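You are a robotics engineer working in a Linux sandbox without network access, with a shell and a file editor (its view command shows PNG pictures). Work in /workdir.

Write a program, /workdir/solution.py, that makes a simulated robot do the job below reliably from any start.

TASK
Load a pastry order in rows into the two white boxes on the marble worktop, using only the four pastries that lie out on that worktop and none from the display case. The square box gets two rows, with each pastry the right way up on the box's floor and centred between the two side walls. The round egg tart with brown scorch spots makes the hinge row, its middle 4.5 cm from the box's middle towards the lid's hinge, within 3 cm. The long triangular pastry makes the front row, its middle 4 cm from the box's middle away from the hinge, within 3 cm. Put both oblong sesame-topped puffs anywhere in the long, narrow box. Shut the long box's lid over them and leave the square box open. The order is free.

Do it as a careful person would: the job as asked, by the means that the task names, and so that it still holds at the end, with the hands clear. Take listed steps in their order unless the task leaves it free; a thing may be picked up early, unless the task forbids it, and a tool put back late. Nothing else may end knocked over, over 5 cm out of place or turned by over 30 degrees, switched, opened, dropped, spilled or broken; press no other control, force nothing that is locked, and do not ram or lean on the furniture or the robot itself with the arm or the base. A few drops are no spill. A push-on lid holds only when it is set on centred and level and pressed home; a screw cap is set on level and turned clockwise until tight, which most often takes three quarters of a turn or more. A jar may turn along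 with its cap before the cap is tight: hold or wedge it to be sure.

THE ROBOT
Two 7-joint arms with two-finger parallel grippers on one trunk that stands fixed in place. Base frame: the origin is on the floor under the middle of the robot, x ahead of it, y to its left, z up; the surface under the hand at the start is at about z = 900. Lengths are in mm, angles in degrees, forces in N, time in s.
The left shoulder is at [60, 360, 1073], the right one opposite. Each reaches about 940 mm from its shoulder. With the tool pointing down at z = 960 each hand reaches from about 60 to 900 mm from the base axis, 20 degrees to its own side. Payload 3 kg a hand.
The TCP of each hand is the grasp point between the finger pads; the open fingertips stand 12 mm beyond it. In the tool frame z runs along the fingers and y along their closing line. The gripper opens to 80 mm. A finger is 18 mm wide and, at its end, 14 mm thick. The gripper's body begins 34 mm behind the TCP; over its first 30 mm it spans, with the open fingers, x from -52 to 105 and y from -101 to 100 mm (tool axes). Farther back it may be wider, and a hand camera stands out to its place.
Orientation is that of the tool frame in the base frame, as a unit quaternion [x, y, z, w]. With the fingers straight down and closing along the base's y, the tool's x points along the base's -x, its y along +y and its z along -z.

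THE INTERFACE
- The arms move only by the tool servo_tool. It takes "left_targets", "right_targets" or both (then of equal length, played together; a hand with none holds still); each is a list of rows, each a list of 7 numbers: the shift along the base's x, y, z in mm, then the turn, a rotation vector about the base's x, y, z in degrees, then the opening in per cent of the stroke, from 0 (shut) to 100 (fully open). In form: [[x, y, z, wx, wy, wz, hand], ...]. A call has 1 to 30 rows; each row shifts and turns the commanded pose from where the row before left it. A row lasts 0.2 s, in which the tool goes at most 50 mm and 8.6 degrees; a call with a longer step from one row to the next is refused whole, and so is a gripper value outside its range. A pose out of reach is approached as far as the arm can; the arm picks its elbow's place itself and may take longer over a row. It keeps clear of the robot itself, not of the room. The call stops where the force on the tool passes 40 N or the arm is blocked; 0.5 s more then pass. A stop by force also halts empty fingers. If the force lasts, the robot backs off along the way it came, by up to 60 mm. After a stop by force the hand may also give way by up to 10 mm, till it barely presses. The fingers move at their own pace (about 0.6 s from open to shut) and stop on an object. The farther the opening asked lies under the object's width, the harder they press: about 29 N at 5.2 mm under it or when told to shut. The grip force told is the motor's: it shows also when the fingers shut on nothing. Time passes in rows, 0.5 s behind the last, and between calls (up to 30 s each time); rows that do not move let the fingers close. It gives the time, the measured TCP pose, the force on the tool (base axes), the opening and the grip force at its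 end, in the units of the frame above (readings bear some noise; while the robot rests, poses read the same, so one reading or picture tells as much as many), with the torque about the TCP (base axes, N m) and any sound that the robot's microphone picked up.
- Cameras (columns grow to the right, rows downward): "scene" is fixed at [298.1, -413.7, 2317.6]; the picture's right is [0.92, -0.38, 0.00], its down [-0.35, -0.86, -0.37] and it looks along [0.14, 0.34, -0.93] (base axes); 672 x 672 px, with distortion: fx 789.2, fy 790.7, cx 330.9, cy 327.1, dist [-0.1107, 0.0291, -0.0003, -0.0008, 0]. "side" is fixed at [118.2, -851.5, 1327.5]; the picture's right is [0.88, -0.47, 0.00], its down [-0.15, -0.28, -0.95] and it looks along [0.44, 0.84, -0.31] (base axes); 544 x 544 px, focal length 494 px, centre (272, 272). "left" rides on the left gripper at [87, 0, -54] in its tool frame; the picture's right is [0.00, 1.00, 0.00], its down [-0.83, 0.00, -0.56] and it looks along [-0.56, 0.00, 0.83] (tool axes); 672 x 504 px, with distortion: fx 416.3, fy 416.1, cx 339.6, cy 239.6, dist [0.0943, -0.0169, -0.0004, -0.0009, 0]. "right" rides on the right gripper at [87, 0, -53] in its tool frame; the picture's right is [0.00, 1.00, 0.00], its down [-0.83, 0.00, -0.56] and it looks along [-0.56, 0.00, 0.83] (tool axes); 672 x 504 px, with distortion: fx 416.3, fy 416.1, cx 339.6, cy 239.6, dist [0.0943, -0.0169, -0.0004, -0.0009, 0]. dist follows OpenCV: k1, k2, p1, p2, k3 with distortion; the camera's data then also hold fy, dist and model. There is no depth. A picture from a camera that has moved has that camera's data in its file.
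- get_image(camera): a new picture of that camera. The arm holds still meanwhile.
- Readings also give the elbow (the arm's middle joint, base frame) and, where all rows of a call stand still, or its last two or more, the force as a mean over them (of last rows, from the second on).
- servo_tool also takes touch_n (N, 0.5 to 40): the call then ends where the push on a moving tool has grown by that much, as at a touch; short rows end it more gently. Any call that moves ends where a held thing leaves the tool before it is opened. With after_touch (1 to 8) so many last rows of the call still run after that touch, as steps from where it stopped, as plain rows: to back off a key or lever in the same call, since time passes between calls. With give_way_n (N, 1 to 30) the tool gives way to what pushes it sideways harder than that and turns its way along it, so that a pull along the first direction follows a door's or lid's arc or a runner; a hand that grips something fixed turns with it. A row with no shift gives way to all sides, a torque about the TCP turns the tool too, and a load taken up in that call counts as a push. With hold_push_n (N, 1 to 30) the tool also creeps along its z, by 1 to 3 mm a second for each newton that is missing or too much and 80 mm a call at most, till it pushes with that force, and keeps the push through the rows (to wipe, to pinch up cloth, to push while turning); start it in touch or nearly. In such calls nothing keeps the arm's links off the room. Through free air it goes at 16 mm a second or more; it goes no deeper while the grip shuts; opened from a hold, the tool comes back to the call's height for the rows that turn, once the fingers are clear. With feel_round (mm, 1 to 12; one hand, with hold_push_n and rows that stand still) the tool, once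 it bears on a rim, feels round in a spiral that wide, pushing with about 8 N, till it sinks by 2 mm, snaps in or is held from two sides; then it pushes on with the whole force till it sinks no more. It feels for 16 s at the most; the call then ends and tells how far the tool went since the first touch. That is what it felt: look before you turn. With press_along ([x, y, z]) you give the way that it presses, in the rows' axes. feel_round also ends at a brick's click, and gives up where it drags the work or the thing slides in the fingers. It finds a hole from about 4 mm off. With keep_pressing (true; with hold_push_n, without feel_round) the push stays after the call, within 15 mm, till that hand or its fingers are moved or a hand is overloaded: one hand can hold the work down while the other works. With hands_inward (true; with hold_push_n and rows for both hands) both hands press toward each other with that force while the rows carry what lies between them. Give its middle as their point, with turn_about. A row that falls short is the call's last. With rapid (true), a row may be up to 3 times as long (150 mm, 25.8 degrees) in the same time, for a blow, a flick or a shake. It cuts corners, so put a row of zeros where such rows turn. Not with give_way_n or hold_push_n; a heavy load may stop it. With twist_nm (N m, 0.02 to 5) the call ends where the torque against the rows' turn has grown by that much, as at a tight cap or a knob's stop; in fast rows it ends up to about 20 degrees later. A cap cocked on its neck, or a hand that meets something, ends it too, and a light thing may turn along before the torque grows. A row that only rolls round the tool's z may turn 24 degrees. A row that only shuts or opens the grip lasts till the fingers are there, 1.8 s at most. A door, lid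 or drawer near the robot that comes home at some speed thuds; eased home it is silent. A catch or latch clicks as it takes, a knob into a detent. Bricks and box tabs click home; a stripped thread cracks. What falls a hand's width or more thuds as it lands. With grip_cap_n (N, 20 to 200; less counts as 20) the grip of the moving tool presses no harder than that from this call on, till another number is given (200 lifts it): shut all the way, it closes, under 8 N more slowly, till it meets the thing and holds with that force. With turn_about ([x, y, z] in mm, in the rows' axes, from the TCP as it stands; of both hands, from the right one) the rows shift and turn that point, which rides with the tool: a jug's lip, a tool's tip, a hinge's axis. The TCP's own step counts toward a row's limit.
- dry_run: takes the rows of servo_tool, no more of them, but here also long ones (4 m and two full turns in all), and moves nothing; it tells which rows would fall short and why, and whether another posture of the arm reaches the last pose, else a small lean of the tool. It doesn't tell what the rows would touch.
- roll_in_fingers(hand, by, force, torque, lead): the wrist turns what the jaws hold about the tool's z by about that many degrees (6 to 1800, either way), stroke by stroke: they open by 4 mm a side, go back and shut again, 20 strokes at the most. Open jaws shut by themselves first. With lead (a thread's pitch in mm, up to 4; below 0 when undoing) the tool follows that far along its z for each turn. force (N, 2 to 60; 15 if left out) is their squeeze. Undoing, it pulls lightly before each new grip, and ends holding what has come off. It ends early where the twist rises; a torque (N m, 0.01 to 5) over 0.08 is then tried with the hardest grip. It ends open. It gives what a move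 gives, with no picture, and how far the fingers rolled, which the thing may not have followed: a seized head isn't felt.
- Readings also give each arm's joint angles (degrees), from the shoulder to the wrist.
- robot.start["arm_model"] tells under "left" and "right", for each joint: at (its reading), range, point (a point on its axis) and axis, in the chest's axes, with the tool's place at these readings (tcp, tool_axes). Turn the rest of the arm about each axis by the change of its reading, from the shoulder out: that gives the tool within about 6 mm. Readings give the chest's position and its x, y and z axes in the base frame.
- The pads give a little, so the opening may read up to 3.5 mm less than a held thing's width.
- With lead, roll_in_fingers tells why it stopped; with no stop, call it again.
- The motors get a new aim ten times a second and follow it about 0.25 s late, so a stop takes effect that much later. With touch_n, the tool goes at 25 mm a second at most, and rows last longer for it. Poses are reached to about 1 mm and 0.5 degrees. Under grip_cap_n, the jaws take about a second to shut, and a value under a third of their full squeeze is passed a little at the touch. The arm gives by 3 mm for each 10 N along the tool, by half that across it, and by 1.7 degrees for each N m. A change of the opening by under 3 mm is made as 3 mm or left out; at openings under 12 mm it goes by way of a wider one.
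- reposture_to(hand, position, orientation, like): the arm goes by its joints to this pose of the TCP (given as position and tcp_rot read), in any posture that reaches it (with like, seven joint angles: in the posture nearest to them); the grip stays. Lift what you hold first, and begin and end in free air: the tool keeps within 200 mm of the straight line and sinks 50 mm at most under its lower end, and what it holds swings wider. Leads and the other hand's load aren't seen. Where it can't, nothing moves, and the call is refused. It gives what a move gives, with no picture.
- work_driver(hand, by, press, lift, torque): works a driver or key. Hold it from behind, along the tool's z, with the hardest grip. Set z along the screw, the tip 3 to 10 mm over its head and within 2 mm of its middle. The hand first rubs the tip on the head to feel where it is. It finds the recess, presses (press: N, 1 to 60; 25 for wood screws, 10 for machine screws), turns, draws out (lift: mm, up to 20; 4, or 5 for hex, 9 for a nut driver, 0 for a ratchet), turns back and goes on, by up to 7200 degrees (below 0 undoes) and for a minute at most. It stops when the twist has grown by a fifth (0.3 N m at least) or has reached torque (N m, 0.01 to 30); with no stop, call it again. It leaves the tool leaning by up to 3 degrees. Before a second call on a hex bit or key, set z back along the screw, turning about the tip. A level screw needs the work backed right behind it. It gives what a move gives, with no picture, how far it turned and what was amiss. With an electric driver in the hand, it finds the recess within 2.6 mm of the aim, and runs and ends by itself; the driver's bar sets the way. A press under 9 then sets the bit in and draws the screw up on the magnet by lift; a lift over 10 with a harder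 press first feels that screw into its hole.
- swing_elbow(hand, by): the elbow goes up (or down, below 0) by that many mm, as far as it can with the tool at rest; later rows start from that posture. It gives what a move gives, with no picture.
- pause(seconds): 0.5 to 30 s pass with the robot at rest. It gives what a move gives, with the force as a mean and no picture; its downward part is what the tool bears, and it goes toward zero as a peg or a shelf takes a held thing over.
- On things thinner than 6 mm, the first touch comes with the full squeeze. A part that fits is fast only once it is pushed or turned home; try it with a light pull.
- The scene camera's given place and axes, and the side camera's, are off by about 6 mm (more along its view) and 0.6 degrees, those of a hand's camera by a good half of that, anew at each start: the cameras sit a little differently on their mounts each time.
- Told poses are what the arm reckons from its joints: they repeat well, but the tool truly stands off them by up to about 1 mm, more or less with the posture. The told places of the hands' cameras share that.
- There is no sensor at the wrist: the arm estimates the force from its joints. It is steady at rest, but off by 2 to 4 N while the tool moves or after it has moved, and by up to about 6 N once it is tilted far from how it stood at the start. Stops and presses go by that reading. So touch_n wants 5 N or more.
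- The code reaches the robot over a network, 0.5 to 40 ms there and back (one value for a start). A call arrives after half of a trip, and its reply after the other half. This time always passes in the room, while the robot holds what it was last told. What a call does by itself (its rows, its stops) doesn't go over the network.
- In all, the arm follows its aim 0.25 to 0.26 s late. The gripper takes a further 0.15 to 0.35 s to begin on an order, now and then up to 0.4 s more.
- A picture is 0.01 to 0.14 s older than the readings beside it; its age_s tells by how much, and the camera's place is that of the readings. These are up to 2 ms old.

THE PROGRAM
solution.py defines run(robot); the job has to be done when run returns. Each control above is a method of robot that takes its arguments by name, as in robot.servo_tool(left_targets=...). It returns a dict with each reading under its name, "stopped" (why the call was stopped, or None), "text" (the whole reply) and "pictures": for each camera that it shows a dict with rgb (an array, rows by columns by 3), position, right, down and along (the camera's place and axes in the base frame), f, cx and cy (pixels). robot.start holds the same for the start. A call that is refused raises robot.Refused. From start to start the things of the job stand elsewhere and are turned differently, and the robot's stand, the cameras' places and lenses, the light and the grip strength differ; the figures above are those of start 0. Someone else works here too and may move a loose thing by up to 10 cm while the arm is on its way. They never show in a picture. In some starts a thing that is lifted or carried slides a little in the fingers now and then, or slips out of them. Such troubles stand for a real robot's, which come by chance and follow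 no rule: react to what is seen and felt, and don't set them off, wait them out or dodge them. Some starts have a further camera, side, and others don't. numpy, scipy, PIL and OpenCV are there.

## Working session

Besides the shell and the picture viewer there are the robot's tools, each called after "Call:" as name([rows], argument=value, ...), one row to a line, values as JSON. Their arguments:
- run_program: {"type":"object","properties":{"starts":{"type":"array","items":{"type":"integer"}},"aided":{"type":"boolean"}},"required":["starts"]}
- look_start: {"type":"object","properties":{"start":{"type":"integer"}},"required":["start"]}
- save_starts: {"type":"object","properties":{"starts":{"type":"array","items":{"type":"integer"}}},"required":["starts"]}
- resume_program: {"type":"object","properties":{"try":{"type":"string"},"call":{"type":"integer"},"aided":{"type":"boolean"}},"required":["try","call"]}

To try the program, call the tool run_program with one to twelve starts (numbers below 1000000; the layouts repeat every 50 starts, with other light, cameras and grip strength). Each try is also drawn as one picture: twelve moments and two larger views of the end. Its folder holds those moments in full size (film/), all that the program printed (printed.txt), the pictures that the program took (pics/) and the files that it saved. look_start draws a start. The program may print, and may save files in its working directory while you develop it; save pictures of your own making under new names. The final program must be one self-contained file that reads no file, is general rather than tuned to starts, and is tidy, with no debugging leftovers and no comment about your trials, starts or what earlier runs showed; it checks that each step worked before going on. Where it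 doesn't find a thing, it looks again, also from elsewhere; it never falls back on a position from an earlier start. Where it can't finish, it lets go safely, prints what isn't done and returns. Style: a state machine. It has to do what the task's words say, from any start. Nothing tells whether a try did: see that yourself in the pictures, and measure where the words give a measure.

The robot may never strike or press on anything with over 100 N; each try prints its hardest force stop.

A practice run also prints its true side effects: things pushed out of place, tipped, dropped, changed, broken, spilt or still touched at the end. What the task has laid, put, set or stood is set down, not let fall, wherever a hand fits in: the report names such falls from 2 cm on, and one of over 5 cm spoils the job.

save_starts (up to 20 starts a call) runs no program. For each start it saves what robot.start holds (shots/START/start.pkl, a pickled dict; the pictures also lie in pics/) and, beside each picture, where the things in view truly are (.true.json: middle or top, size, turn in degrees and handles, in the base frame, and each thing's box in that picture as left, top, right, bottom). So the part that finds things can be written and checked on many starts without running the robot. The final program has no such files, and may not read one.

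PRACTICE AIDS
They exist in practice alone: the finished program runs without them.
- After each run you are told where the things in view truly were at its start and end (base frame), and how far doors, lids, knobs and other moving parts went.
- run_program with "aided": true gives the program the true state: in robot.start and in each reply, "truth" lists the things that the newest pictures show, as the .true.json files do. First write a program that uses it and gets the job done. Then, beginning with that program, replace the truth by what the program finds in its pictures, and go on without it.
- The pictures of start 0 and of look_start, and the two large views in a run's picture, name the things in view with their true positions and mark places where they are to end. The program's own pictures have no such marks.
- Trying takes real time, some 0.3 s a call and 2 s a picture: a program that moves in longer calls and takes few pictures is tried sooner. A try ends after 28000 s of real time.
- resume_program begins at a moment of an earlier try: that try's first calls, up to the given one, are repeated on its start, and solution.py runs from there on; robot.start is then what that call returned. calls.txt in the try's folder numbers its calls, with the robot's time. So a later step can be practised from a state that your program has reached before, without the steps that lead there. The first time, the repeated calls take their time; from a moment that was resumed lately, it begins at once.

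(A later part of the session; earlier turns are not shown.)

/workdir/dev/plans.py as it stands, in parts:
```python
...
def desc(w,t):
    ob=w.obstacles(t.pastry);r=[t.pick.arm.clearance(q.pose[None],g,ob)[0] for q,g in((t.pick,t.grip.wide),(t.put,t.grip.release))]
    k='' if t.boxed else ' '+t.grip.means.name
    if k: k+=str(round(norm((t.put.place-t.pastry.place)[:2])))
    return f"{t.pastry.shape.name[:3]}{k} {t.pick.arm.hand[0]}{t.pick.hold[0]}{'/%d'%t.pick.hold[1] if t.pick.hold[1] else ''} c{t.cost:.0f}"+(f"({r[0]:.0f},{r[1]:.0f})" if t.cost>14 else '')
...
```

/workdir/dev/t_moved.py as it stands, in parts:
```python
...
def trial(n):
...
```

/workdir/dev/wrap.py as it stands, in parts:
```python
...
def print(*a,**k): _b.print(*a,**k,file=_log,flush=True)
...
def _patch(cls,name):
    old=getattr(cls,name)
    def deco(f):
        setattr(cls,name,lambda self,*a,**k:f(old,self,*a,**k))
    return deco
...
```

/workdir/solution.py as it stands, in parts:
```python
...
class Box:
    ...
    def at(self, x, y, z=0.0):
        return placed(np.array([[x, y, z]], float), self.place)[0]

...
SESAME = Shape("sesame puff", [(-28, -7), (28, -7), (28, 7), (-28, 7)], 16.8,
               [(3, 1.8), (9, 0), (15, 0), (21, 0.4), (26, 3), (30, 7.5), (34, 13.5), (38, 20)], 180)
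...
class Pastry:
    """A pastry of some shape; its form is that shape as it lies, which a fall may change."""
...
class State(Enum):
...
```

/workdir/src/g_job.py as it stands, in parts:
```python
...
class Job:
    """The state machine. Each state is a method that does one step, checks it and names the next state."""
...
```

```bash
for i in $(seq 57); do pgrep -f t_moved.py >/dev/null || break; sleep 10; done; cat /tmp/moved_a.txt /tmp/moved_b.txt | wc -l;  cat /tmp/moved_a.txt /tmp/moved_b.txt | grep "ROOM\|\['\|NOWAY\|TROUBLE\|SWIV" | sed 's/\[carry[^]]*\] *|* *//g' | cut -c1-220
```

```text
74
15 15 ses l-25 c14(8,5) | ROOM squa[  0. -33.] | MOVED egg sq[-67. 201.] lo[469.  11.] | egg LIFT70 l42 c12  156
41 41 MOVED tri sq[-112.  125.] lo[-347. -148.] | ROOM squa[  0. -33.] | tri l-18 c15(11,4) | 63
SWIVEL | ROOM squa[-75.   0.] | ROOM squa[75.  0.]  135
65 15 MOVED ses sq[  94. -414.] lo[-133.   38.] | ses DRAG100 r-13 c17(10,30) | ROOM squa[  0. -33.] | egg LIFT130 l42 c14 | 196
80 30 MOVED egg sq[-32. 135.] lo[-19. 503.] | SWIVEL | ROOM squa[  0. -75.] | egg l33 c14(8,4) | ROOM squa[ 0. 75.]  345
91 41 tri DRAG45 l-13 c13 | MOVED egg sq[ 30. 140.] lo[-408.  -19.] | ROOM squa[  0. -33.] | egg LIFT130 l52 c20(7,7) | 138
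```

```bash
cd /workdir; for i in $(seq 50); do pgrep -f "python dev/t_moved" >/dev/null || break; sleep 10; done; cat /tmp/moved_a.txt /tmp/moved_b.txt | wc -l; tail -4 /tmp/moved_b.txt | cut -c1-200; diff -u /tmp/final_077.py solution.py | grep -v "^-" ; grep -n "#" solution.py | grep -v "# ---"; awk 'length>135' solution.py | wc -l
```

```text
74
92 42 MOVED ses sq[-440.   93.] lo[-121. -195.]  39
93 43 MOVED tri sq[-158.  183.] lo[-441. -412.] | [carry tri n9 z1100 sup1] | [carry egg n5 z1170 sup1]  36
94 44 MOVED ses sq[-122. -340.] lo[-159.   47.] | ses r-18/5 c15(4,7) | ses DRAG170 l-13 c21(11,26) | [carry ses n6 z1015 sup1] | [carry egg n5 z1016 sup1]  61
95 45 MOVED ses sq[127. 122.] lo[-89. 191.] | ses DRAG45 l25 c22(11,9) | [carry ses n7 z1018 sup0] | shut c7  56
+++ solution.py	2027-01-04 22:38:47.356682900 +0000
@@ -306,9 +306,6 @@
 
 # ---------------------------------------------------------------- boxes
 
 class Box:
     """A card box with a hinged lid. In its own frame x runs along the hinge and y towards it."""
 
@@ -316,14 +313,19 @@
         self.name, self.lid = name, lid
         self.half_length, self.half_depth, self.height = length / 2, depth / 2, height
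         self.hinge = np.array([0, depth / 2, height + 1.0])
+        self.place = self.home = None
+
+    @property
+    def strayed(self):
+        """How far the box stands from where it was found."""
+        return 0.0 if self.home is None else norm(self.at(0, 0) - self.home)
 
     def at(self, x, y, z=0.0):
         return placed(np.array([[x, y, z]], float), self.place)[0]
 
+    def drawn(self, shift):
+        """The box's place once it has been drawn by a shift (x, y) in its own frame."""
+        return np.r_[self.at(*shift)[:2], self.place[2]]
 
     def local(self, points, place=None):
         x, y, yaw = self.place if place is None else place
@@ -1389,14 +1391,16 @@
     return plan_stroke(arms, box, tips, [-3] * (len(tips) - 1) + [8, 8], (0, -25, 25, -55, 55), top.obstacles(box))
 
 
+def plan_drawing(top, arms, box, shift):
+    """The stroke that draws a box along one of its own axes, by a side wall or by the front wall; or None."""
+    around, skin, goal = top.obstacles(box), box.skin(box.panels(box.lid)), box.drawn(shift)
+    outside = KDTree(around[~box.covers(around, 1) | (around[:, 2] > TABLE + box.hinge[2])])
+    gaps = [outside.query(skin + step)[0].min() for step in np.linspace(0, goal - box.place, 15)]
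+    if min(gaps) < min(gaps[0] - 1, 8) or not top.supports(goal, 60):
         return None
+    way = np.sign(shift)
+    contact = way * (box.half_length - STROKE_GAP / 2 - 17, -11) - abs(way) * (0, box.half_depth)
+    tips = [(*tip, box.height) for tip in contact + [-9 * way, shift, shift - 9 * way]]
     return plan_stroke(arms, box, tips, [0, 0, 12, 12], (0,), top.obstacles())
 
 
@@ -1406,13 +1410,14 @@
 ROWS = {TART: 45.0, TRIANGLE: -42.0}
 LID_LEVER, LID_SHUT, STROKE_GAP = 88.0, 4, 34.0
 EASY, AWKWARD = 16, 24
+DRAWS, NEAR_HOME = (33.0, 75.0, 115.0), 40.0
 
 
 class State(Enum):
     SURVEY = auto()
     MEASURE = auto()
     CHOOSE = auto()
+    DRAW_BOX = auto()
     APPROACH = auto()
     GRIP = auto()
     SLIDE = auto()
@@ -1438,8 +1443,8 @@
     def __init__(self, robot):
         self.robot, self.top = robot, Worktop()
         self.arms = [Arm(robot, hand) for hand in HANDS]
+        self.views, self.trail, self.visits = [], [], Counter()
+        self.move = self.drawing = self.load = self.failed = None
         self.box_in_doubt = False
 
     def run(self):
@@ -1609,6 +1614,14 @@
         puffs = sum(pastry.shape is SESAME and self.packed(pastry) for pastry in self.top.pastries)
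         return puffs == ORDER.count(SESAME) and not self.lid_is_shut() and self.visits[State.SHUT] < 3
 
+    def tasks(self):
+        """A planning function for each thing still to do: the puffs, the lid over them, the front row, the hinge row."""
+        for shape in dict.fromkeys(ORDER):
+            if pastries := [p for p in self.top.pastries if p.shape is shape and self.pending(p)]:
+                yield partial(self.plan, pastries)
+            if shape is SESAME and self.lid_is_due():
+                yield partial(plan_shutting, self.top, self.arms)
+
     def plan(self, pastries):
         """The next move for any of some pastries of one kind, or None."""
         planners, moves, nudge = [Planner(self.top, self.arms, pastry) for pastry in pastries], [], None
@@ -1622,19 +1635,28 @@
                 moves += filter(None, map(way, planners))
         return min(moves, key=lambda move: move.cost, default=nudge)
 
+    def plan_room(self, step, plan, far):
+        """A box and a shift of it that let plan() give an easier step than an awkward or impossible one; or None."""
         cost = step.cost if step else np.inf
+        for box, shift in itertools.product(self.top.boxes, far * np.array([(0, -1), (1, 0), (-1, 0)])):
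+            if cost > AWKWARD and self.visits[State.DRAW_BOX] < 4 and plan_drawing(self.top, self.arms, box, shift):
                 place = box.place
+                self.top.move_box(box, box.drawn(shift))
+                allowed = box.strayed < NEAR_HOME or (far > DRAWS[0] and box is self.top.square and self.plan_return())
+                step = allowed and plan()
                 self.top.move_box(box, place)
                 if step and step.cost < cost - 6:
+                    return box, shift
+        return None
+
+    def plan_return(self):
+        """The square box and a shift that takes it back towards where it was found, if that is needed; or None."""
+        box = self.top.square
+        if box.strayed >= NEAR_HOME and self.visits[State.DRAW_BOX] < 9:
+            for shift in sorted(np.diag(box.local(box.home)[:2]), key=norm, reverse=True):
+                if norm(shift) > 15 and plan_drawing(self.top, self.arms, box, shift):
+                    return box, shift
+        return None
 
     # ------------------------------------------------------------ states
 
@@ -1668,33 +1690,37 @@
         """Take a closer look at the open boxes, and count the pastries."""
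         for box in self.top.boxes[:1 if self.lid_is_shut() else 2]:
             self.views += self.measure_box(box, (300, 380), lowest=TABLE + 250)
+            if box.home is None:
+                box.home = box.at(0, 0)
         self.take_stock()
         self.views = []
         return State.CHOOSE if len(self.top.pastries) == len(ORDER) or self.visits[State.SURVEY] > 2 else State.SURVEY
 
     def choose(self):
+        """Plan the next step. Only when nothing else can be done is the square box drawn far aside, and back at the end."""
+        self.move = None
+        for far, plan in itertools.product(DRAWS, self.tasks()):
+            step = plan()
+            self.drawing = self.plan_room(step, plan, far)
+            if self.drawing:
+                return State.DRAW_BOX
+            if isinstance(step, Stroke):
+                return State.SHUT
+            if step:
+                self.move = step
                 return State.APPROACH
+            if not any(arm.may_swivel for arm in self.arms):
                 for arm in self.arms:
                     arm.may_swivel = True
                 return State.CHOOSE
+        self.drawing = self.plan_return()
+        return State.DRAW_BOX if self.drawing else State.CHECK
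+
+    def draw_box(self):
+        """Draw a box aside, so that a lid is less in the way, or back again; then see how far it has come."""
+        box, shift = self.drawing
+        if self.sweep(plan_drawing(self.top, self.arms, box, shift), TOUCH + 3):
+            self.top.move_box(box, box.drawn(shift))
         self.measure_box(box, (260, 320))
         return State.CHOOSE
 
@@ -1866,6 +1892,9 @@
             print(f"Not done: {count} {shape.name} not set down in its place.")
         if not self.lid_is_shut():
             print("Not done: the long box's lid is not shut.")
+        for box in self.top.boxes:
+            if box.strayed > NEAR_HOME + 8:
+                print(f"Not done: the {box.name} is not back in its place.")
         return State.END
 
 
117:# Outline of one dark finger pad as the hand's camera sees it (tool frame, jaws fully open).
538:        # The far side is only the horizon of the pastry's top, so it tells less about its place.
632:# A pose is (x, y, z, yaw, pitch, roll). With the last three at 0 the fingers point down and the
633:# camera is on the robot's side; yaw is not wrapped, so it also tells which way the wrist is wound.
636:# Blocks as (x0, x1, y0, y1, z0, z1) in the tool frame, mirrored in y; the fingers' y counts from the pad.
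726:            if i == 14:  # Where the wrist cannot wind far enough, the elbow swivels aside instead.
752:            least = min(4 * tips + 10, *others)  # The fingertips alone may skim the worktop.
821:        self.asked += 1.0  # Too small a change to move the jaws; it keeps them from clamping once they touch.
1458:            except Exception as trouble:  # Whatever went wrong, the hands must still let go and come clear.
1797:            # One close view may show too little of a box; it is doubted only until it has been measured anew.
0
```

```bash
cd /workdir; pkill -INT -f "python dev/t_moved"; sleep 2; pkill -f "python dev/t_moved"; tail -25 /tmp/moved_b.txt | cut -c1-160 | tail -16
```

```text
80 30 MOVED egg sq[-32. 135.] lo[-19. 503.] | SWIVEL | ROOM squa[  0. -75.] | egg l33 c14(8,4) | [carry egg n7 z1100 sup1] | ROOM squa[ 0. 75.]  345
81 31 MOVED ses sq[ 25. 192.] lo[   6. -312.] | ses r-25/5 c14(17,6)  37
82 32 [carry ses n6 z1012 sup1] | MOVED tri sq[-68. 175.] lo[ 476. -108.] | tri DRAG70 l-33 c17(12,26) | [carry tri n6 z1006 sup1] | egg DRAG170 l-33 c16(10,22)
83 33 MOVED ses sq[-330.  177.] lo[ -74. -117.]  40
84 34 MOVED tri sq[147. 159.] lo[-395. -231.] | tri l-5/5 c19(8,2)  77
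85 35 [carry ses n5 z1100 sup1] | MOVED ses sq[-75. 221.] lo[188.  95.] | ses r-25/5 c18(17,3) | [carry ses n6 z1100 sup1] | tri l0/5 c17(11,2)  98
86 36 [carry ses n5 z1100 sup1] | ses LIFT70 r0 c15(26,18) | [carry ses n6 z1100 sup1] | MOVED tri sq[ 33. 153.] lo[ 298. -152.] | tri DRAG100 r-33 c20(22,26)  
87 37 MOVED tri sq[ 80. 180.] lo[-303.  108.] | tri DRAG70 r-18 c20(26,30) | tri PUSH21 l-13 c16(4,4)  59
88 38 [carry ses n7 z1015 sup1] | MOVED ses sq[129.  56.] lo[ 186. -135.] | ses DRAG100 r0 c16(16,26)  81
89 39 MOVED ses sq[ 96. 514.] lo[189. 168.] | ses r-13/-5 c16(20,2) | [carry ses n5 z1009 sup1]  45
90 40 MOVED ses sq[-190. -372.] lo[ 24. 109.] | ses DRAG25 r-13 c16(11,30) | [carry ses n7 z1015 sup1] | [carry tri n6 z1006 sup1]  67
91 41 tri DRAG45 l-13 c13 | [carry tri n5 z1006 sup1] | MOVED egg sq[ 30. 140.] lo[-408.  -19.] | ROOM squa[  0. -33.] | egg LIFT130 l52 c20(7,7) | [carry egg n
92 42 MOVED ses sq[-440.   93.] lo[-121. -195.]  39
93 43 MOVED tri sq[-158.  183.] lo[-441. -412.] | [carry tri n9 z1100 sup1] | [carry egg n5 z1170 sup1]  36
94 44 MOVED ses sq[-122. -340.] lo[-159.   47.] | ses r-18/5 c15(4,7) | ses DRAG170 l-13 c21(11,26) | [carry ses n6 z1015 sup1] | [carry egg n5 z1016 sup1]  61
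95 45 MOVED ses sq[127. 122.] lo[-89. 191.] | ses DRAG45 l25 c22(11,9) | [carry ses n7 z1018 sup0] | shut c7  56
```

```bash
cd /workdir; export OMP_NUM_THREADS=1 OPENBLAS_NUM_THREADS=1; cat > /tmp/t96.py <<'E'
import faulthandler;faulthandler.dump_traceback_later(200,exit=True)
exec(open('dev/t_moved.py').read().split("if __name__=='__main__':\n    for")[0])
_p=Job.plan
def plan(self,P):
    t=time.time();r=_p(self,P);print([(p.shape.name,p.place) for p in P],self.top.square.place,self.top.long.place,r and desc(self.top,r),round(time.time()-t),flush=True);return r
Job.plan=plan
print(trial(96))
E
python /tmp/t96.py 2>&1 | cut -c1-220
```

```text
[('sesame puff', array([ 502., -197., -179.])), ('sesame puff', array([ 503.,   69., -105.]))] [577. 313. -15.] [ 629. -105.  -80.] ses r-13 c8 17
[('sesame puff', array([ 502., -197., -179.]))] [577. 313. -15.] [ 629. -105.  -80.] ses r-13 c8 5
[('triangular pastry', array([442., 598., -87.]))] [577. 313. -15.] [ 629. -105.  -80.] tri l0 c6 1
[('triangular pastry', array([571.56, 292.72, -15.  ]))] [577. 313. -15.] [ 629. -105.  -80.] tri PUSH21 l0 c1 0
[('egg tart', array([ 609.,  615., -127.]))] [577. 313. -15.] [ 629. -105.  -80.] egg l-13 c5 3
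[('egg tart', array([ 575.49,  537.7 , -143.29]))] [577. 313. -15.] [ 629. -105.  -80.] egg l33 c14 3
(46, 'MOVED egg sq[-60. 217.] lo[-642.   59.] | [carry egg n7 z1100 sup1]  38')
```

```bash
cd /workdir; for i in $(seq 40); do [ -f /tmp/bash_jobs.1000/11f3332a88d6/rc ] && break; sleep 10; done; tail -4 /tmp/moved_b.txt | cut -c1-160; dev/mk final; cp solution.py /tmp/final_079.py; rm -rf /tmp/src_079; cp -r src /tmp/src_079; wc -l solution.py
```

```text
96 46 MOVED egg sq[-60. 217.] lo[-642.   59.] | [carry egg n7 z1100 sup1]  38
97 47 MOVED tri sq[-184.  169.] lo[-362. -278.] | [carry egg n6 z1010 sup1]  33
98 48 MOVED tri sq[-352.  212.] lo[-624.  312.]  36
99 49 MOVED ses sq[160.  97.] lo[-222.  197.] | shut c7  30
undefined {'col', 'trouble', 'tocsr'} unused set() long []
built
1902 solution.py
```

Call:
run_program(starts=[215,182,183,184,185,186,187,188,189,200,201,265])

```text
start 215: the program ran to its end; ended at 838 s after 603 calls; force stops 0; side effects: none; picture: runs/079_start215/film.png
truly, at the start (base frame, mm): portuguese egg tart middle [649.0, 440.0, 915.0], turned 10.0 degrees; four-tart box top [608.0, 282.0, 901.0], turned -12.0 degrees; curry puff middle [432.0, 372.0, 918.0], turned -94.0 degrees; sesame pork puff middle [543.0, -154.0, 919.0], turned 155.0 degrees; long puff box top [638.0, -6.0, 901.0], turned 96.0 degrees; sesame pork puff middle [412.0, -177.0, 919.0], turned 138.0 degrees; long puff box lid middle [581.0, -13.0, 1008.0], turned to 98.0 degrees (shut 0.0, open 115.0); four-tart box lid middle [636.0, 410.0, 1038.0], turned to 115.0 degrees (shut 0.0, open 115.0); four-tart box middle [608.0, 282.0, 925.0], turned -12.0 degrees; long puff box middle [638.0, -6.0, 926.0], turned 96.0 degrees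; tongs middle [544.0, -307.0, 915.0], turned -4.0 degrees
truly, at the end (base frame, mm): portuguese egg tart middle [609.0, 295.0, 919.0], turned 44.0 degrees; four-tart box top [601.0, 250.0, 901.0], turned -12.0 degrees; curry puff middle [593.0, 210.0, 922.0], turned 168.0 degrees; sesame pork puff middle [632.0, 31.0, 923.0], turned 7.0 degrees; sesame pork puff middle [639.0, -43.0, 923.0], turned 4.0 degrees; long puff box lid middle [643.0, -6.0, 952.0], turned to -0.0 degrees (shut 0.0, open 115.0)
truly, parts that move: long puff box lid turns from 0 (shut) to 115 (open) degrees: 98 at the start, -0 to 98 on the way, -0 at the end; four-tart box lid turns from 0 (shut) to 115 (open) degrees: 115 at the start, 115 to 115 on the way, 115 at the end

start 182: the program ran to its end; ended at 765 s after 575 calls; force stops 0; side effects: none; picture: runs/079_start182/film.png
truly, at the start (base frame, mm): portuguese egg tart middle [655.0, 447.0, 915.0], turned -80.0 degrees; four-tart box top [600.0, 263.0, 901.0], turned -10.0 degrees; curry puff middle [495.0, 469.0, 918.0], turned -91.0 degrees; sesame pork puff middle [420.0, 151.0, 919.0], turned -36.0 degrees; long puff box top [625.0, -36.0, 901.0], turned 110.0 degrees; sesame pork puff middle [491.0, -156.0, 919.0], turned 111.0 degrees; long puff box lid middle [571.0, -56.0, 1008.0], turned to 98.0 degrees (shut 0.0, open 115.0); four-tart box lid middle [622.0, 392.0, 1038.0], turned to 115.0 degrees (shut 0.0, open 115.0); four-tart box middle [600.0, 263.0, 925.0], turned -10.0 degrees; long puff box middle [625.0, -36.0, 926.0], turned 110.0 degrees; tongs middle [566.0, -305.0, 915.0], turned -1.0 degrees
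truly, at the end (base frame, mm): portuguese egg tart middle [606.0, 307.0, 919.0], turned -33.0 degrees; four-tart box top [600.0, 263.0, 901.0], turned -10.0 degrees; curry puff middle [592.0, 223.0, 922.0], turned 171.0 degrees; sesame pork puff middle [639.0, -72.0, 923.0], turned -159.0 degrees; sesame pork puff middle [614.0, 0.0, 923.0], turned -164.0 degrees; long puff box lid middle [630.0, -34.0, 952.0], turned to -0.0 degrees (shut 0.0, open 115.0)
truly, parts that move: long puff box lid turns from 0 (shut) to 115 (open) degrees: 98 at the start, -0 to 98 on the way, -0 at the end; four-tart box lid turns from 0 (shut) to 115 (open) degrees: 115 at the start, 115 to 115 on the way, 115 at the end

start 183: the program ran to its end; ended at 611 s after 466 calls; force stops 0; side effects: none; picture: runs/079_start183/film.png
truly, at the start (base frame, mm): portuguese egg tart middle [639.0, 479.0, 915.0], turned -128.0 degrees; four-tart box top [568.0, 79.0, 901.0], turned 105.0 degrees; curry puff middle [416.0, 370.0, 918.0], turned -89.0 degrees; sesame pork puff middle [415.0, -228.0, 919.0], turned 36.0 degrees; long puff box top [598.0, -207.0, 901.0], turned -24.0 degrees; sesame pork puff middle [472.0, -434.0, 919.0], turned 16.0 degrees; long puff box lid middle [622.0, -155.0, 1008.0], turned to 98.0 degrees (shut 0.0, open 115.0); four-tart box lid middle [442.0, 45.0, 1038.0], turned to 115.0 degrees (shut 0.0, open 115.0); long puff box middle [598.0, -207.0, 926.0], turned -24.0 degrees; four-tart box middle [568.0, 79.0, 925.0], turned 105.0 degrees; tongs middle [557.0, -542.0, 915.0], turned 1.0 degrees
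truly, at the end (base frame, mm): portuguese egg tart middle [525.0, 67.0, 919.0], turned 100.0 degrees; four-tart box top [569.0, 79.0, 901.0], turned 105.0 degrees; curry puff middle [605.0, 89.0, 922.0], turned -75.0 degrees; sesame pork puff middle [634.0, -224.0, 923.0], turned 67.0 degrees; sesame pork puff middle [564.0, -194.0, 923.0], turned 64.0 degrees; long puff box lid middle [596.0, -212.0, 952.0], turned to -0.0 degrees (shut 0.0, open 115.0)
truly, parts that move: long puff box lid turns from 0 (shut) to 115 (open) degrees: 98 at the start, -0 to 98 on the way, -0 at the end; four-tart box lid turns from 0 (shut) to 115 (open) degrees: 115 at the start, 115 to 115 on the way, 115 at the end

start 184: the program ran to its end; ended at 689 s after 481 calls; force stops 0; side effects: none; picture: runs/079_start184/film.png
truly, at the start (base frame, mm): portuguese egg tart middle [651.0, 527.0, 915.0], turned -148.0 degrees; four-tart box top [730.0, 119.0, 901.0], turned 119.0 degrees; curry puff middle [520.0, 275.0, 918.0], turned -94.0 degrees; sesame pork puff middle [457.0, -162.0, 919.0], turned -174.0 degrees; long puff box top [722.0, -239.0, 901.0], turned -94.0 degrees; sesame pork puff middle [506.0, -312.0, 919.0], turned -152.0 degrees; long puff box lid middle [779.0, -244.0, 1008.0], turned to 98.0 degrees (shut 0.0, open 115.0); four-tart box lid middle [615.0, 56.0, 1038.0], turned to 115.0 degrees (shut 0.0, open 115.0); long puff box middle [722.0, -239.0, 926.0], turned -94.0 degrees; four-tart box middle [730.0, 119.0, 925.0], turned 119.0 degrees; tongs middle [661.0, -461.0, 915.0], turned -4.0 degrees
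truly, at the end (base frame, mm): portuguese egg tart middle [690.0, 96.0, 919.0], turned 85.0 degrees; four-tart box top [730.0, 119.0, 901.0], turned 119.0 degrees; curry puff middle [757.0, 138.0, 922.0], turned 122.0 degrees; sesame pork puff middle [726.0, -203.0, 923.0], turned 176.0 degrees; sesame pork puff middle [721.0, -278.0, 923.0], turned 174.0 degrees; long puff box lid middle [717.0, -239.0, 952.0], turned to -0.0 degrees (shut 0.0, open 115.0)
truly, parts that move: long puff box lid turns from 0 (shut) to 115 (open) degrees: 98 at the start, -0 to 98 on the way, -0 at the end; four-tart box lid turns from 0 (shut) to 115 (open) degrees: 115 at the start, 115 to 115 on the way, 115 at the end

start 185: the program ran to its end; ended at 774 s after 578 calls; force stops 0; side effects: none; picture: runs/079_start185/film.png
truly, at the start (base frame, mm): portuguese egg tart middle [608.0, 396.0, 915.0], turned -112.0 degrees; four-tart box top [677.0, 133.0, 901.0], turned 120.0 degrees; curry puff middle [507.0, 472.0, 918.0], turned -90.0 degrees; sesame pork puff middle [483.0, -125.0, 919.0], turned -19.0 degrees; long puff box top [718.0, -122.0, 901.0], turned 131.0 degrees; sesame pork puff middle [488.0, -228.0, 919.0], turned 142.0 degrees; long puff box lid middle [674.0, -159.0, 1008.0], turned to 98.0 degrees (shut 0.0, open 115.0); four-tart box lid middle [564.0, 67.0, 1038.0], turned to 115.0 degrees (shut 0.0, open 115.0); tongs middle [655.0, -375.0, 915.0], turned 0.0 degrees; long puff box middle [718.0, -122.0, 926.0], turned 131.0 degrees; four-tart box middle [677.0, 133.0, 925.0], turned 120.0 degrees
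truly, at the end (base frame, mm): portuguese egg tart middle [639.0, 110.0, 919.0], turned 144.0 degrees; four-tart box top [677.0, 133.0, 901.0], turned 120.0 degrees; curry puff middle [706.0, 149.0, 922.0], turned -60.0 degrees; sesame pork puff middle [694.0, -92.0, 923.0], turned -142.0 degrees; sesame pork puff middle [743.0, -149.0, 923.0], turned -140.0 degrees; long puff box lid middle [722.0, -118.0, 952.0], turned to -0.0 degrees (shut 0.0, open 115.0)
truly, parts that move: long puff box lid turns from 0 (shut) to 115 (open) degrees: 98 at the start, -0 to 98 on the way, -0 at the end; four-tart box lid turns from 0 (shut) to 115 (open) degrees: 115 at the start, 115 to 115 on the way, 115 at the end

start 186: the program ran to its end; ended at 776 s after 577 calls; force stops 0; side effects: none; picture: runs/079_start186/film.png
truly, at the start (base frame, mm): portuguese egg tart middle [549.0, 481.0, 915.0], turned -65.0 degrees; four-tart box top [637.0, 119.0, 901.0], turned 90.0 degrees; curry puff middle [410.0, 171.0, 918.0], turned -87.0 degrees; sesame pork puff middle [470.0, -137.0, 919.0], turned 46.0 degrees; sesame pork puff middle [637.0, -351.0, 919.0], turned 155.0 degrees; long puff box lid middle [642.0, -177.0, 1008.0], turned to 98.0 degrees (shut 0.0, open 115.0); four-tart box lid middle [506.0, 120.0, 1038.0], turned to 115.0 degrees (shut 0.0, open 115.0); four-tart box middle [637.0, 119.0, 925.0], turned 90.0 degrees; long puff box middle [670.0, -126.0, 926.0], turned 151.0 degrees; tongs middle [598.0, -532.0, 915.0], turned 3.0 degrees
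truly, at the end (base frame, mm): portuguese egg tart middle [591.0, 119.0, 919.0], turned 152.0 degrees; four-tart box top [637.0, 119.0, 901.0], turned 90.0 degrees; curry puff middle [673.0, 117.0, 922.0], turned -90.0 degrees; sesame pork puff middle [640.0, -108.0, 923.0], turned -119.0 degrees; sesame pork puff middle [703.0, -145.0, 923.0], turned 61.0 degrees; long puff box lid middle [673.0, -121.0, 952.0], turned to -0.0 degrees (shut 0.0, open 115.0)
truly, parts that move: long puff box lid turns from 0 (shut) to 115 (open) degrees: 98 at the start, -0 to 98 on the way, -0 at the end; four-tart box lid turns from 0 (shut) to 115 (open) degrees: 115 at the start, 115 to 115 on the way, 115 at the end

start 187: the program ran to its end; ended at 685 s after 525 calls; force stops 0; side effects: none; picture: runs/079_start187/film.png
truly, at the start (base frame, mm): portuguese egg tart middle [722.0, 478.0, 915.0], turned -100.0 degrees; four-tart box top [717.0, 172.0, 901.0], turned 105.0 degrees; curry puff middle [532.0, 285.0, 918.0], turned -93.0 degrees; sesame pork puff middle [472.0, 39.0, 919.0], turned -121.0 degrees; long puff box top [730.0, -42.0, 901.0], turned -30.0 degrees; sesame pork puff middle [465.0, -228.0, 919.0], turned 2.0 degrees; long puff box lid middle [759.0, 8.0, 1008.0], turned to 98.0 degrees (shut 0.0, open 115.0); four-tart box lid middle [591.0, 137.0, 1038.0], turned to 115.0 degrees (shut 0.0, open 115.0); four-tart box middle [717.0, 172.0, 925.0], turned 105.0 degrees; tongs middle [660.0, -425.0, 915.0], turned -3.0 degrees; long puff box middle [730.0, -42.0, 926.0], turned -30.0 degrees
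truly, at the end (base frame, mm): portuguese egg tart middle [673.0, 161.0, 919.0], turned 123.0 degrees; four-tart box top [717.0, 172.0, 901.0], turned 105.0 degrees; curry puff middle [753.0, 180.0, 922.0], turned -75.0 degrees; sesame pork puff middle [766.0, -59.0, 923.0], turned -119.0 degrees; sesame pork puff middle [704.0, -25.0, 923.0], turned -121.0 degrees; long puff box lid middle [729.0, -46.0, 952.0], turned to -0.0 degrees (shut 0.0, open 115.0)
truly, parts that move: long puff box lid turns from 0 (shut) to 115 (open) degrees: 98 at the start, -0 to 98 on the way, -0 at the end; four-tart box lid turns from 0 (shut) to 115 (open) degrees: 115 at the start, 115 to 115 on the way, 115 at the end

start 188: the program ran to its end; ended at 713 s after 536 calls; force stops 0; side effects: none; picture: runs/079_start188/film.png
truly, at the start (base frame, mm): portuguese egg tart middle [503.0, 475.0, 915.0], turned 113.0 degrees; four-tart box top [590.0, 163.0, 901.0], turned -113.0 degrees; curry puff middle [616.0, 390.0, 918.0], turned -88.0 degrees; sesame pork puff middle [572.0, -47.0, 919.0], turned 4.0 degrees; long puff box top [620.0, -206.0, 901.0], turned 133.0 degrees; sesame pork puff middle [445.0, -369.0, 919.0], turned -37.0 degrees; long puff box lid middle [578.0, -246.0, 1008.0], turned to 98.0 degrees (shut 0.0, open 115.0); four-tart box lid middle [710.0, 111.0, 1038.0], turned to 115.0 degrees (shut 0.0, open 115.0); long puff box middle [620.0, -206.0, 926.0], turned 133.0 degrees; four-tart box middle [590.0, 163.0, 925.0], turned -113.0 degrees; tongs middle [591.0, -513.0, 915.0], turned 2.0 degrees
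truly, at the end (base frame, mm): portuguese egg tart middle [632.0, 144.0, 919.0], turned 123.0 degrees; four-tart box top [590.0, 163.0, 901.0], turned -113.0 degrees; curry puff middle [553.0, 173.0, 922.0], turned -108.0 degrees; sesame pork puff middle [596.0, -178.0, 923.0], turned -138.0 degrees; sesame pork puff middle [647.0, -231.0, 923.0], turned -137.0 degrees; long puff box lid middle [624.0, -202.0, 952.0], turned to -0.0 degrees (shut 0.0, open 115.0)
truly, parts that move: long puff box lid turns from 0 (shut) to 115 (open) degrees: 98 at the start, -0 to 98 on the way, -0 at the end; four-tart box lid turns from 0 (shut) to 115 (open) degrees: 115 at the start, 115 to 115 on the way, 115 at the end

start 189: the program ran to its end; ended at 627 s after 466 calls; force stops 0; side effects: none; picture: runs/079_start189/film.png
truly, at the start (base frame, mm): portuguese egg tart middle [460.0, 416.0, 915.0], turned -92.0 degrees; four-tart box top [587.0, 133.0, 901.0], turned -177.0 degrees; curry puff middle [588.0, 536.0, 918.0], turned -96.0 degrees; sesame pork puff middle [379.0, -100.0, 919.0], turned -115.0 degrees; long puff box top [642.0, -165.0, 901.0], turned -161.0 degrees; sesame pork puff middle [440.0, -359.0, 919.0], turned 74.0 degrees; long puff box lid middle [661.0, -220.0, 1008.0], turned to 98.0 degrees (shut 0.0, open 115.0); four-tart box lid middle [593.0, 2.0, 1038.0], turned to 115.0 degrees (shut 0.0, open 115.0); four-tart box middle [587.0, 133.0, 925.0], turned -177.0 degrees; long puff box middle [642.0, -165.0, 926.0], turned -161.0 degrees; tongs middle [570.0, -489.0, 915.0], turned -6.0 degrees
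truly, at the end (base frame, mm): portuguese egg tart middle [591.0, 87.0, 919.0], turned -144.0 degrees; four-tart box top [587.0, 133.0, 901.0], turned -177.0 degrees; curry puff middle [586.0, 173.0, 922.0], turned 3.0 degrees; sesame pork puff middle [672.0, -157.0, 923.0], turned 109.0 degrees; sesame pork puff middle [606.0, -176.0, 923.0], turned -72.0 degrees; long puff box lid middle [640.0, -160.0, 952.0], turned to -0.0 degrees (shut 0.0, open 115.0)
truly, parts that move: long puff box lid turns from 0 (shut) to 115 (open) degrees: 98 at the start, -0 to 98 on the way, -0 at the end; four-tart box lid turns from 0 (shut) to 115 (open) degrees: 115 at the start, 115 to 115 on the way, 115 at the end

start 200: the program ran to its end; ended at 664 s after 487 calls; force stops 0; side effects: none; picture: runs/079_start200/film.png
truly, at the start (base frame, mm): portuguese egg tart middle [656.0, 321.0, 915.0], turned -117.0 degrees; four-tart box top [636.0, 88.0, 901.0], turned -86.0 degrees; curry puff middle [471.0, 408.0, 918.0], turned -86.0 degrees; sesame pork puff middle [664.0, -48.0, 919.0], turned -163.0 degrees; long puff box top [704.0, -308.0, 901.0], turned -86.0 degrees; sesame pork puff middle [473.0, -285.0, 919.0], turned -87.0 degrees; long puff box lid middle [762.0, -304.0, 1008.0], turned to 98.0 degrees (shut 0.0, open 115.0); four-tart box lid middle [767.0, 97.0, 1038.0], turned to 115.0 degrees (shut 0.0, open 115.0); four-tart box middle [636.0, 88.0, 925.0], turned -86.0 degrees; long puff box middle [704.0, -308.0, 926.0], turned -86.0 degrees; tongs middle [676.0, -536.0, 915.0], turned 4.0 degrees
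truly, at the end (base frame, mm): portuguese egg tart middle [680.0, 92.0, 919.0], turned -68.0 degrees; four-tart box top [636.0, 88.0, 901.0], turned -86.0 degrees; curry puff middle [598.0, 80.0, 922.0], turned -83.0 degrees; sesame pork puff middle [703.0, -273.0, 923.0], turned -175.0 degrees; long puff box top [705.0, -308.0, 901.0], turned -86.0 degrees; sesame pork puff middle [707.0, -346.0, 923.0], turned -179.0 degrees; long puff box lid middle [699.0, -309.0, 952.0], turned to -0.0 degrees (shut 0.0, open 115.0)
truly, parts that move: long puff box lid turns from 0 (shut) to 115 (open) degrees: 98 at the start, -0 to 98 on the way, -0 at the end; four-tart box lid turns from 0 (shut) to 115 (open) degrees: 115 at the start, 115 to 115 on the way, 115 at the end

start 201: the program ran to its end; ended at 733 s after 538 calls; force stops 0; side effects: none; picture: runs/079_start201/film.png
truly, at the start (base frame, mm): portuguese egg tart middle [656.0, 402.0, 915.0], turned -17.0 degrees; four-tart box top [580.0, 166.0, 901.0], turned 53.0 degrees; curry puff middle [542.0, 428.0, 918.0], turned -89.0 degrees; sesame pork puff middle [436.0, -43.0, 919.0], turned 50.0 degrees; long puff box top [640.0, -162.0, 901.0], turned 104.0 degrees; sesame pork puff middle [423.0, -236.0, 919.0], turned -42.0 degrees; long puff box lid middle [584.0, -176.0, 1008.0], turned to 98.0 degrees (shut 0.0, open 115.0); four-tart box lid middle [476.0, 245.0, 1038.0], turned to 115.0 degrees (shut 0.0, open 115.0); four-tart box middle [580.0, 166.0, 925.0], turned 53.0 degrees; long puff box middle [640.0, -162.0, 926.0], turned 104.0 degrees; tongs middle [579.0, -360.0, 915.0], turned 1.0 degrees
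truly, at the end (base frame, mm): portuguese egg tart middle [544.0, 192.0, 919.0], turned -130.0 degrees; four-tart box top [580.0, 166.0, 901.0], turned 53.0 degrees; curry puff middle [613.0, 144.0, 922.0], turned -126.0 degrees; sesame pork puff middle [650.0, -198.0, 923.0], turned -166.0 degrees; sesame pork puff middle [632.0, -125.0, 923.0], turned -167.0 degrees; long puff box lid middle [645.0, -161.0, 952.0], turned to -0.0 degrees (shut 0.0, open 115.0)
truly, parts that move: long puff box lid turns from 0 (shut) to 115 (open) degrees: 98 at the start, -0 to 98 on the way, -0 at the end; four-tart box lid turns from 0 (shut) to 115 (open) degrees: 115 at the start, 115 to 115 on the way, 115 at the end

start 265: the program ran to its end; ended at 832 s after 600 calls; force stops 0; side effects: none; picture: runs/079_start265/film.png
truly, at the start (base frame, mm): portuguese egg tart middle [649.0, 440.0, 915.0], turned 10.0 degrees; four-tart box top [608.0, 283.0, 901.0], turned -12.0 degrees; curry puff middle [432.0, 372.0, 918.0], turned -94.0 degrees; sesame pork puff middle [543.0, -154.0, 919.0], turned 155.0 degrees; long puff box top [638.0, -6.0, 901.0], turned 96.0 degrees; sesame pork puff middle [412.0, -177.0, 919.0], turned 138.0 degrees; long puff box lid middle [581.0, -13.0, 1008.0], turned to 98.0 degrees (shut 0.0, open 115.0); four-tart box lid middle [636.0, 411.0, 1038.0], turned to 115.0 degrees (shut 0.0, open 115.0); four-tart box middle [608.0, 283.0, 925.0], turned -12.0 degrees; long puff box middle [638.0, -6.0, 926.0], turned 96.0 degrees; tongs middle [544.0, -307.0, 915.0], turned -4.0 degrees
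truly, at the end (base frame, mm): portuguese egg tart middle [610.0, 295.0, 919.0], turned 114.0 degrees; four-tart box top [601.0, 250.0, 901.0], turned -13.0 degrees; curry puff middle [592.0, 210.0, 922.0], turned 168.0 degrees; sesame pork puff middle [632.0, 31.0, 923.0], turned 5.0 degrees; sesame pork puff middle [641.0, -43.0, 923.0], turned 3.0 degrees; long puff box lid middle [643.0, -5.0, 952.0], turned to -0.0 degrees (shut 0.0, open 115.0)
truly, parts that move: long puff box lid turns from 0 (shut) to 115 (open) degrees: 98 at the start, -0 to 98 on the way, -0 at the end; four-tart box lid turns from 0 (shut) to 115 (open) degrees: 115 at the start, 115 to 115 on the way, 115 at the end
```

```bash
cd /workdir; python - <<'E'
import numpy as np
R={215:((601,250,-12),(609,295),(593,210)),182:((600,263,-10),(606,307),(592,223)),183:((569,79,105),(525,67),(605,89)),184:((730,119,119),(690,96),(757,138)),185:((677,133,120),(639,110),(706,149)),186:((637,119,90),(591,119),(673,117)),187:((717,172,105),(673,161),(753,180)),188:((590,163,-113),(632,144),(553,173)),189:((587,133,-177),(591,87),(586,173)),200:((636,88,-86),(680,92),(598,80)),201:((580,166,53),(544,192),(613,144)),265:((601,250,-13),(610,295),(592,210))}
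for s,(b,t,c) in R.items():
    a=np.radians(b[2]);M=np.array([[np.cos(a),-np.sin(a)],[np.sin(a),np.cos(a)]])
    t=(np.array(t)-b[:2])@M;c=(np.array(c)-b[:2])@M
    print(s,'tart',t.round(),'off',round(np.hypot(t[0],t[1]-45)),'triangle',c.round(),'off',round(np.hypot(c[0],c[1]+40)))
E
for d in runs/079_*; do echo "$d printed: $(cat $d/printed.txt | tr '\n' ';') thuds $(grep -ci thud $d/calls.txt) eased $(grep -c 'left the tool' $d/calls.txt)"; done; sed -n 150,156p runs/079_start184/calls.txt | cut -c1-220; cmp solution.py /tmp/final_079.py && echo same
```

```text
215 tart [-2. 46.] off 2 triangle [  0. -41.] off 1
182 tart [-2. 44.] off 2 triangle [ -1. -41.] off 1
183 tart [-0. 46.] off 1 triangle [  0. -37.] off 3
184 tart [-1. 46.] off 1 triangle [  4. -33.] off 8
185 tart [-1. 44.] off 1 triangle [ -1. -33.] off 7
186 tart [-0. 46.] off 1 triangle [ -2. -36.] off 4
187 tart [ 1. 45.] off 1 triangle [ -2. -37.] off 4
188 tart [ 1. 46.] off 2 triangle [  5. -38.] off 6
189 tart [-2. 46.] off 2 triangle [ -1. -40.] off 1
200 tart [-1. 44.] off 1 triangle [  5. -38.] off 6
201 tart [-1. 44.] off 1 triangle [  2. -40.] off 2
265 tart [-1. 46.] off 2 triangle [  0. -41.] off 1
runs/079_start182 printed:  thuds 0 eased 0
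runs/079_start183 printed:  thuds 0 eased 0
runs/079_start184 printed:  thuds 0 eased 0
runs/079_start185 printed:  thuds 0 eased 0
runs/079_start186 printed:  thuds 0 eased 0
runs/079_start187 printed:  thuds 0 eased 0
runs/079_start188 printed:  thuds 0 eased 0
runs/079_start189 printed:  thuds 0 eased 0
runs/079_start200 printed:  thuds 0 eased 0
runs/079_start201 printed:  thuds 0 eased 0
runs/079_start215 printed:  thuds 0 eased 0
runs/079_start265 printed:  thuds 0 eased 0
150 251.2 s get_image
151 252.7 s reposture_to
152 254.0 s reposture_to
153 255.1 s pause
154 255.1 s get_image
155 256.2 s servo_tool
156 258.9 s servo_tool
same
```

View /workdir/runs/079_start215/film.png

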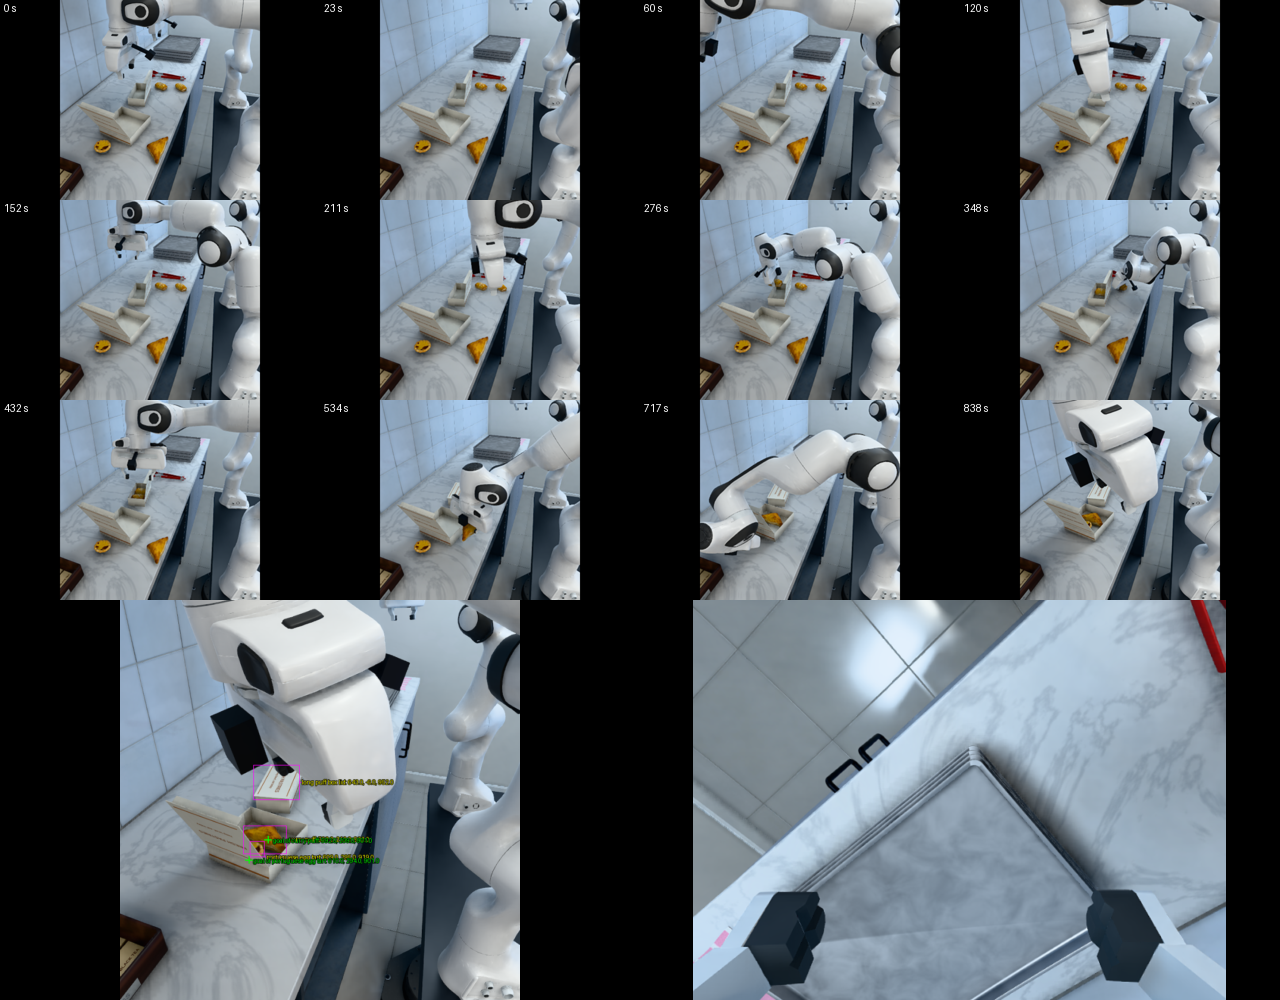

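```bash
cd /workdir; tail -4 runs/077_start215/calls.txt; dev/mk 'QUICK=True;LONG=(638,-6,96)'; cat >> solution.py <<'E'
@_patch(Job,'choose')
def _(old,self):
    if self.top.square.home is None:
        self.top.square.home=np.array([608,282,900.]);self.top.long.lid=0
        have=sum(p.shape is SESAME for p in self.top.pastries)
        if have<2:
            self.top.pastries=[Pastry(SESAME,np.r_[self.top.long.at(x,0)[:2],6.]) for x in(-37,37)]+[p for p in self.top.pastries if p.shape is not SESAME]
            for p in self.top.pastries: p.set_down=True
        return State.SURVEY
    return old(self)
E
```

```text
506 746.0 s reposture_to
507 747.6 s reposture_to
508 749.2 s reposture_to
509 750.3 s pause
undefined {'trouble', 'col', 'tocsr'} unused set() long []
built
```

Call:
resume_program(try="077_start215", call=509, aided=true)

```text
start 215: the program ran to its end; ended at 938 s after 108 calls; force stops 0; side effects: none; picture: runs/080_start215/film.png
truly, at the start (base frame, mm): portuguese egg tart middle [649.0, 440.0, 915.0], turned 10.0 degrees; four-tart box top [608.0, 282.0, 901.0], turned -12.0 degrees; curry puff middle [432.0, 372.0, 918.0], turned -94.0 degrees; sesame pork puff middle [543.0, -154.0, 919.0], turned 155.0 degrees; long puff box top [638.0, -6.0, 901.0], turned 96.0 degrees; sesame pork puff middle [412.0, -177.0, 919.0], turned 138.0 degrees; long puff box lid middle [581.0, -13.0, 1008.0], turned to 98.0 degrees (shut 0.0, open 115.0); four-tart box lid middle [636.0, 410.0, 1038.0], turned to 115.0 degrees (shut 0.0, open 115.0); four-tart box middle [608.0, 282.0, 925.0], turned -12.0 degrees; long puff box middle [638.0, -6.0, 926.0], turned 96.0 degrees; tongs middle [544.0, -307.0, 915.0],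 turned -4.0 degrees
truly, at the end (base frame, mm): portuguese egg tart middle [707.0, 397.0, 915.0], turned 7.0 degrees; four-tart box top [601.0, 249.0, 901.0], turned -12.0 degrees; curry puff middle [591.0, 208.0, 922.0], turned 168.0 degrees; sesame pork puff middle [633.0, 31.0, 923.0], turned 7.0 degrees; sesame pork puff middle [640.0, -41.0, 923.0], turned 5.0 degrees; long puff box lid middle [644.0, -5.0, 952.0], turned to -0.0 degrees (shut 0.0, open 115.0)
truly, parts that move: long puff box lid turns from 0 (shut) to 115 (open) degrees: 98 at the start, -0 to 98 on the way, -0 at the end; four-tart box lid turns from 0 (shut) to 115 (open) degrees: 115 at the start, 115 to 115 on the way, 115 at the end
```

```bash
cd /workdir; grep -v "^    [>~]" runs/080_start215/out.txt | cut -c1-260
```

```text
SURVEY call 0 t=750
  found [('ses', [633.0, 31.0, 7.0]), ('ses', [640.0, -41.0, 5.0]), ('egg', [707.0, 397.0, 7.0]), ('tri', [591.0, 208.0, 168.0])] [array([601., 249., -12.]), array([638.,  -6.,  97.])] 756 [(array([ 0.6, -2.4, -4.6]), array([-0.1, -0.6,  0. ])), (array([-2.1, 
SURVEY call 22 t=779
  found [('ses', [633.0, 31.0, 7.0]), ('ses', [640.0, -41.0, 5.0]), ('tri', [590.0, 209.0, 168.0]), ('egg', [707.0, 396.0, -6.0])] [array([600.6, 248.8, 347.6]), array([638.,  -6.,  97.])] 1230 [(array([ 0.6, -2.4, -4.6]), array([-0. , -0.3,  0.1])), (array([-
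MEASURE call 77 t=860
  box #91 square box 0.54 [601.4 250.8 347.6] lid 115 changed [ 0.8  1.9 -0. ] err [ 0.4  1.8 -0.4] z 901 tilt 0 [115.0]
  found [('ses', [633.0, 31.0, 7.0]), ('ses', [640.0, -41.0, 5.0]), ('tri', [591.0, 209.0, 168.0]), ('egg', [707.0, 396.0, -6.0])] [array([601.4, 250.8, 347.6]), array([638.,  -6.,  97.])] 1230 [(array([ 0.6, -2.4, -4.6]), array([-0. , -0.3,  0.1])), (array([-
CHOOSE call 91 t=886
CHOOSE call 91 t=886
CHECK call 91 t=886
  box #103 square box 0.44 [600.9 250.2 347.5] lid 115 changed [-0.5 -0.6 -0. ] err [-0.1  1.2 -0.5] z 901 tilt 0 [115.0]
  sight #103 tri True 0.76 [591.  208.4 167.7] err [ 0.   0.4 -0.3] z 922 tilt 0 
FINISH call 103 t=929
Not done: 1 egg tart not set down in its place.
END calls 108 t 937.6 cpu 167.438150453 MB 255
```

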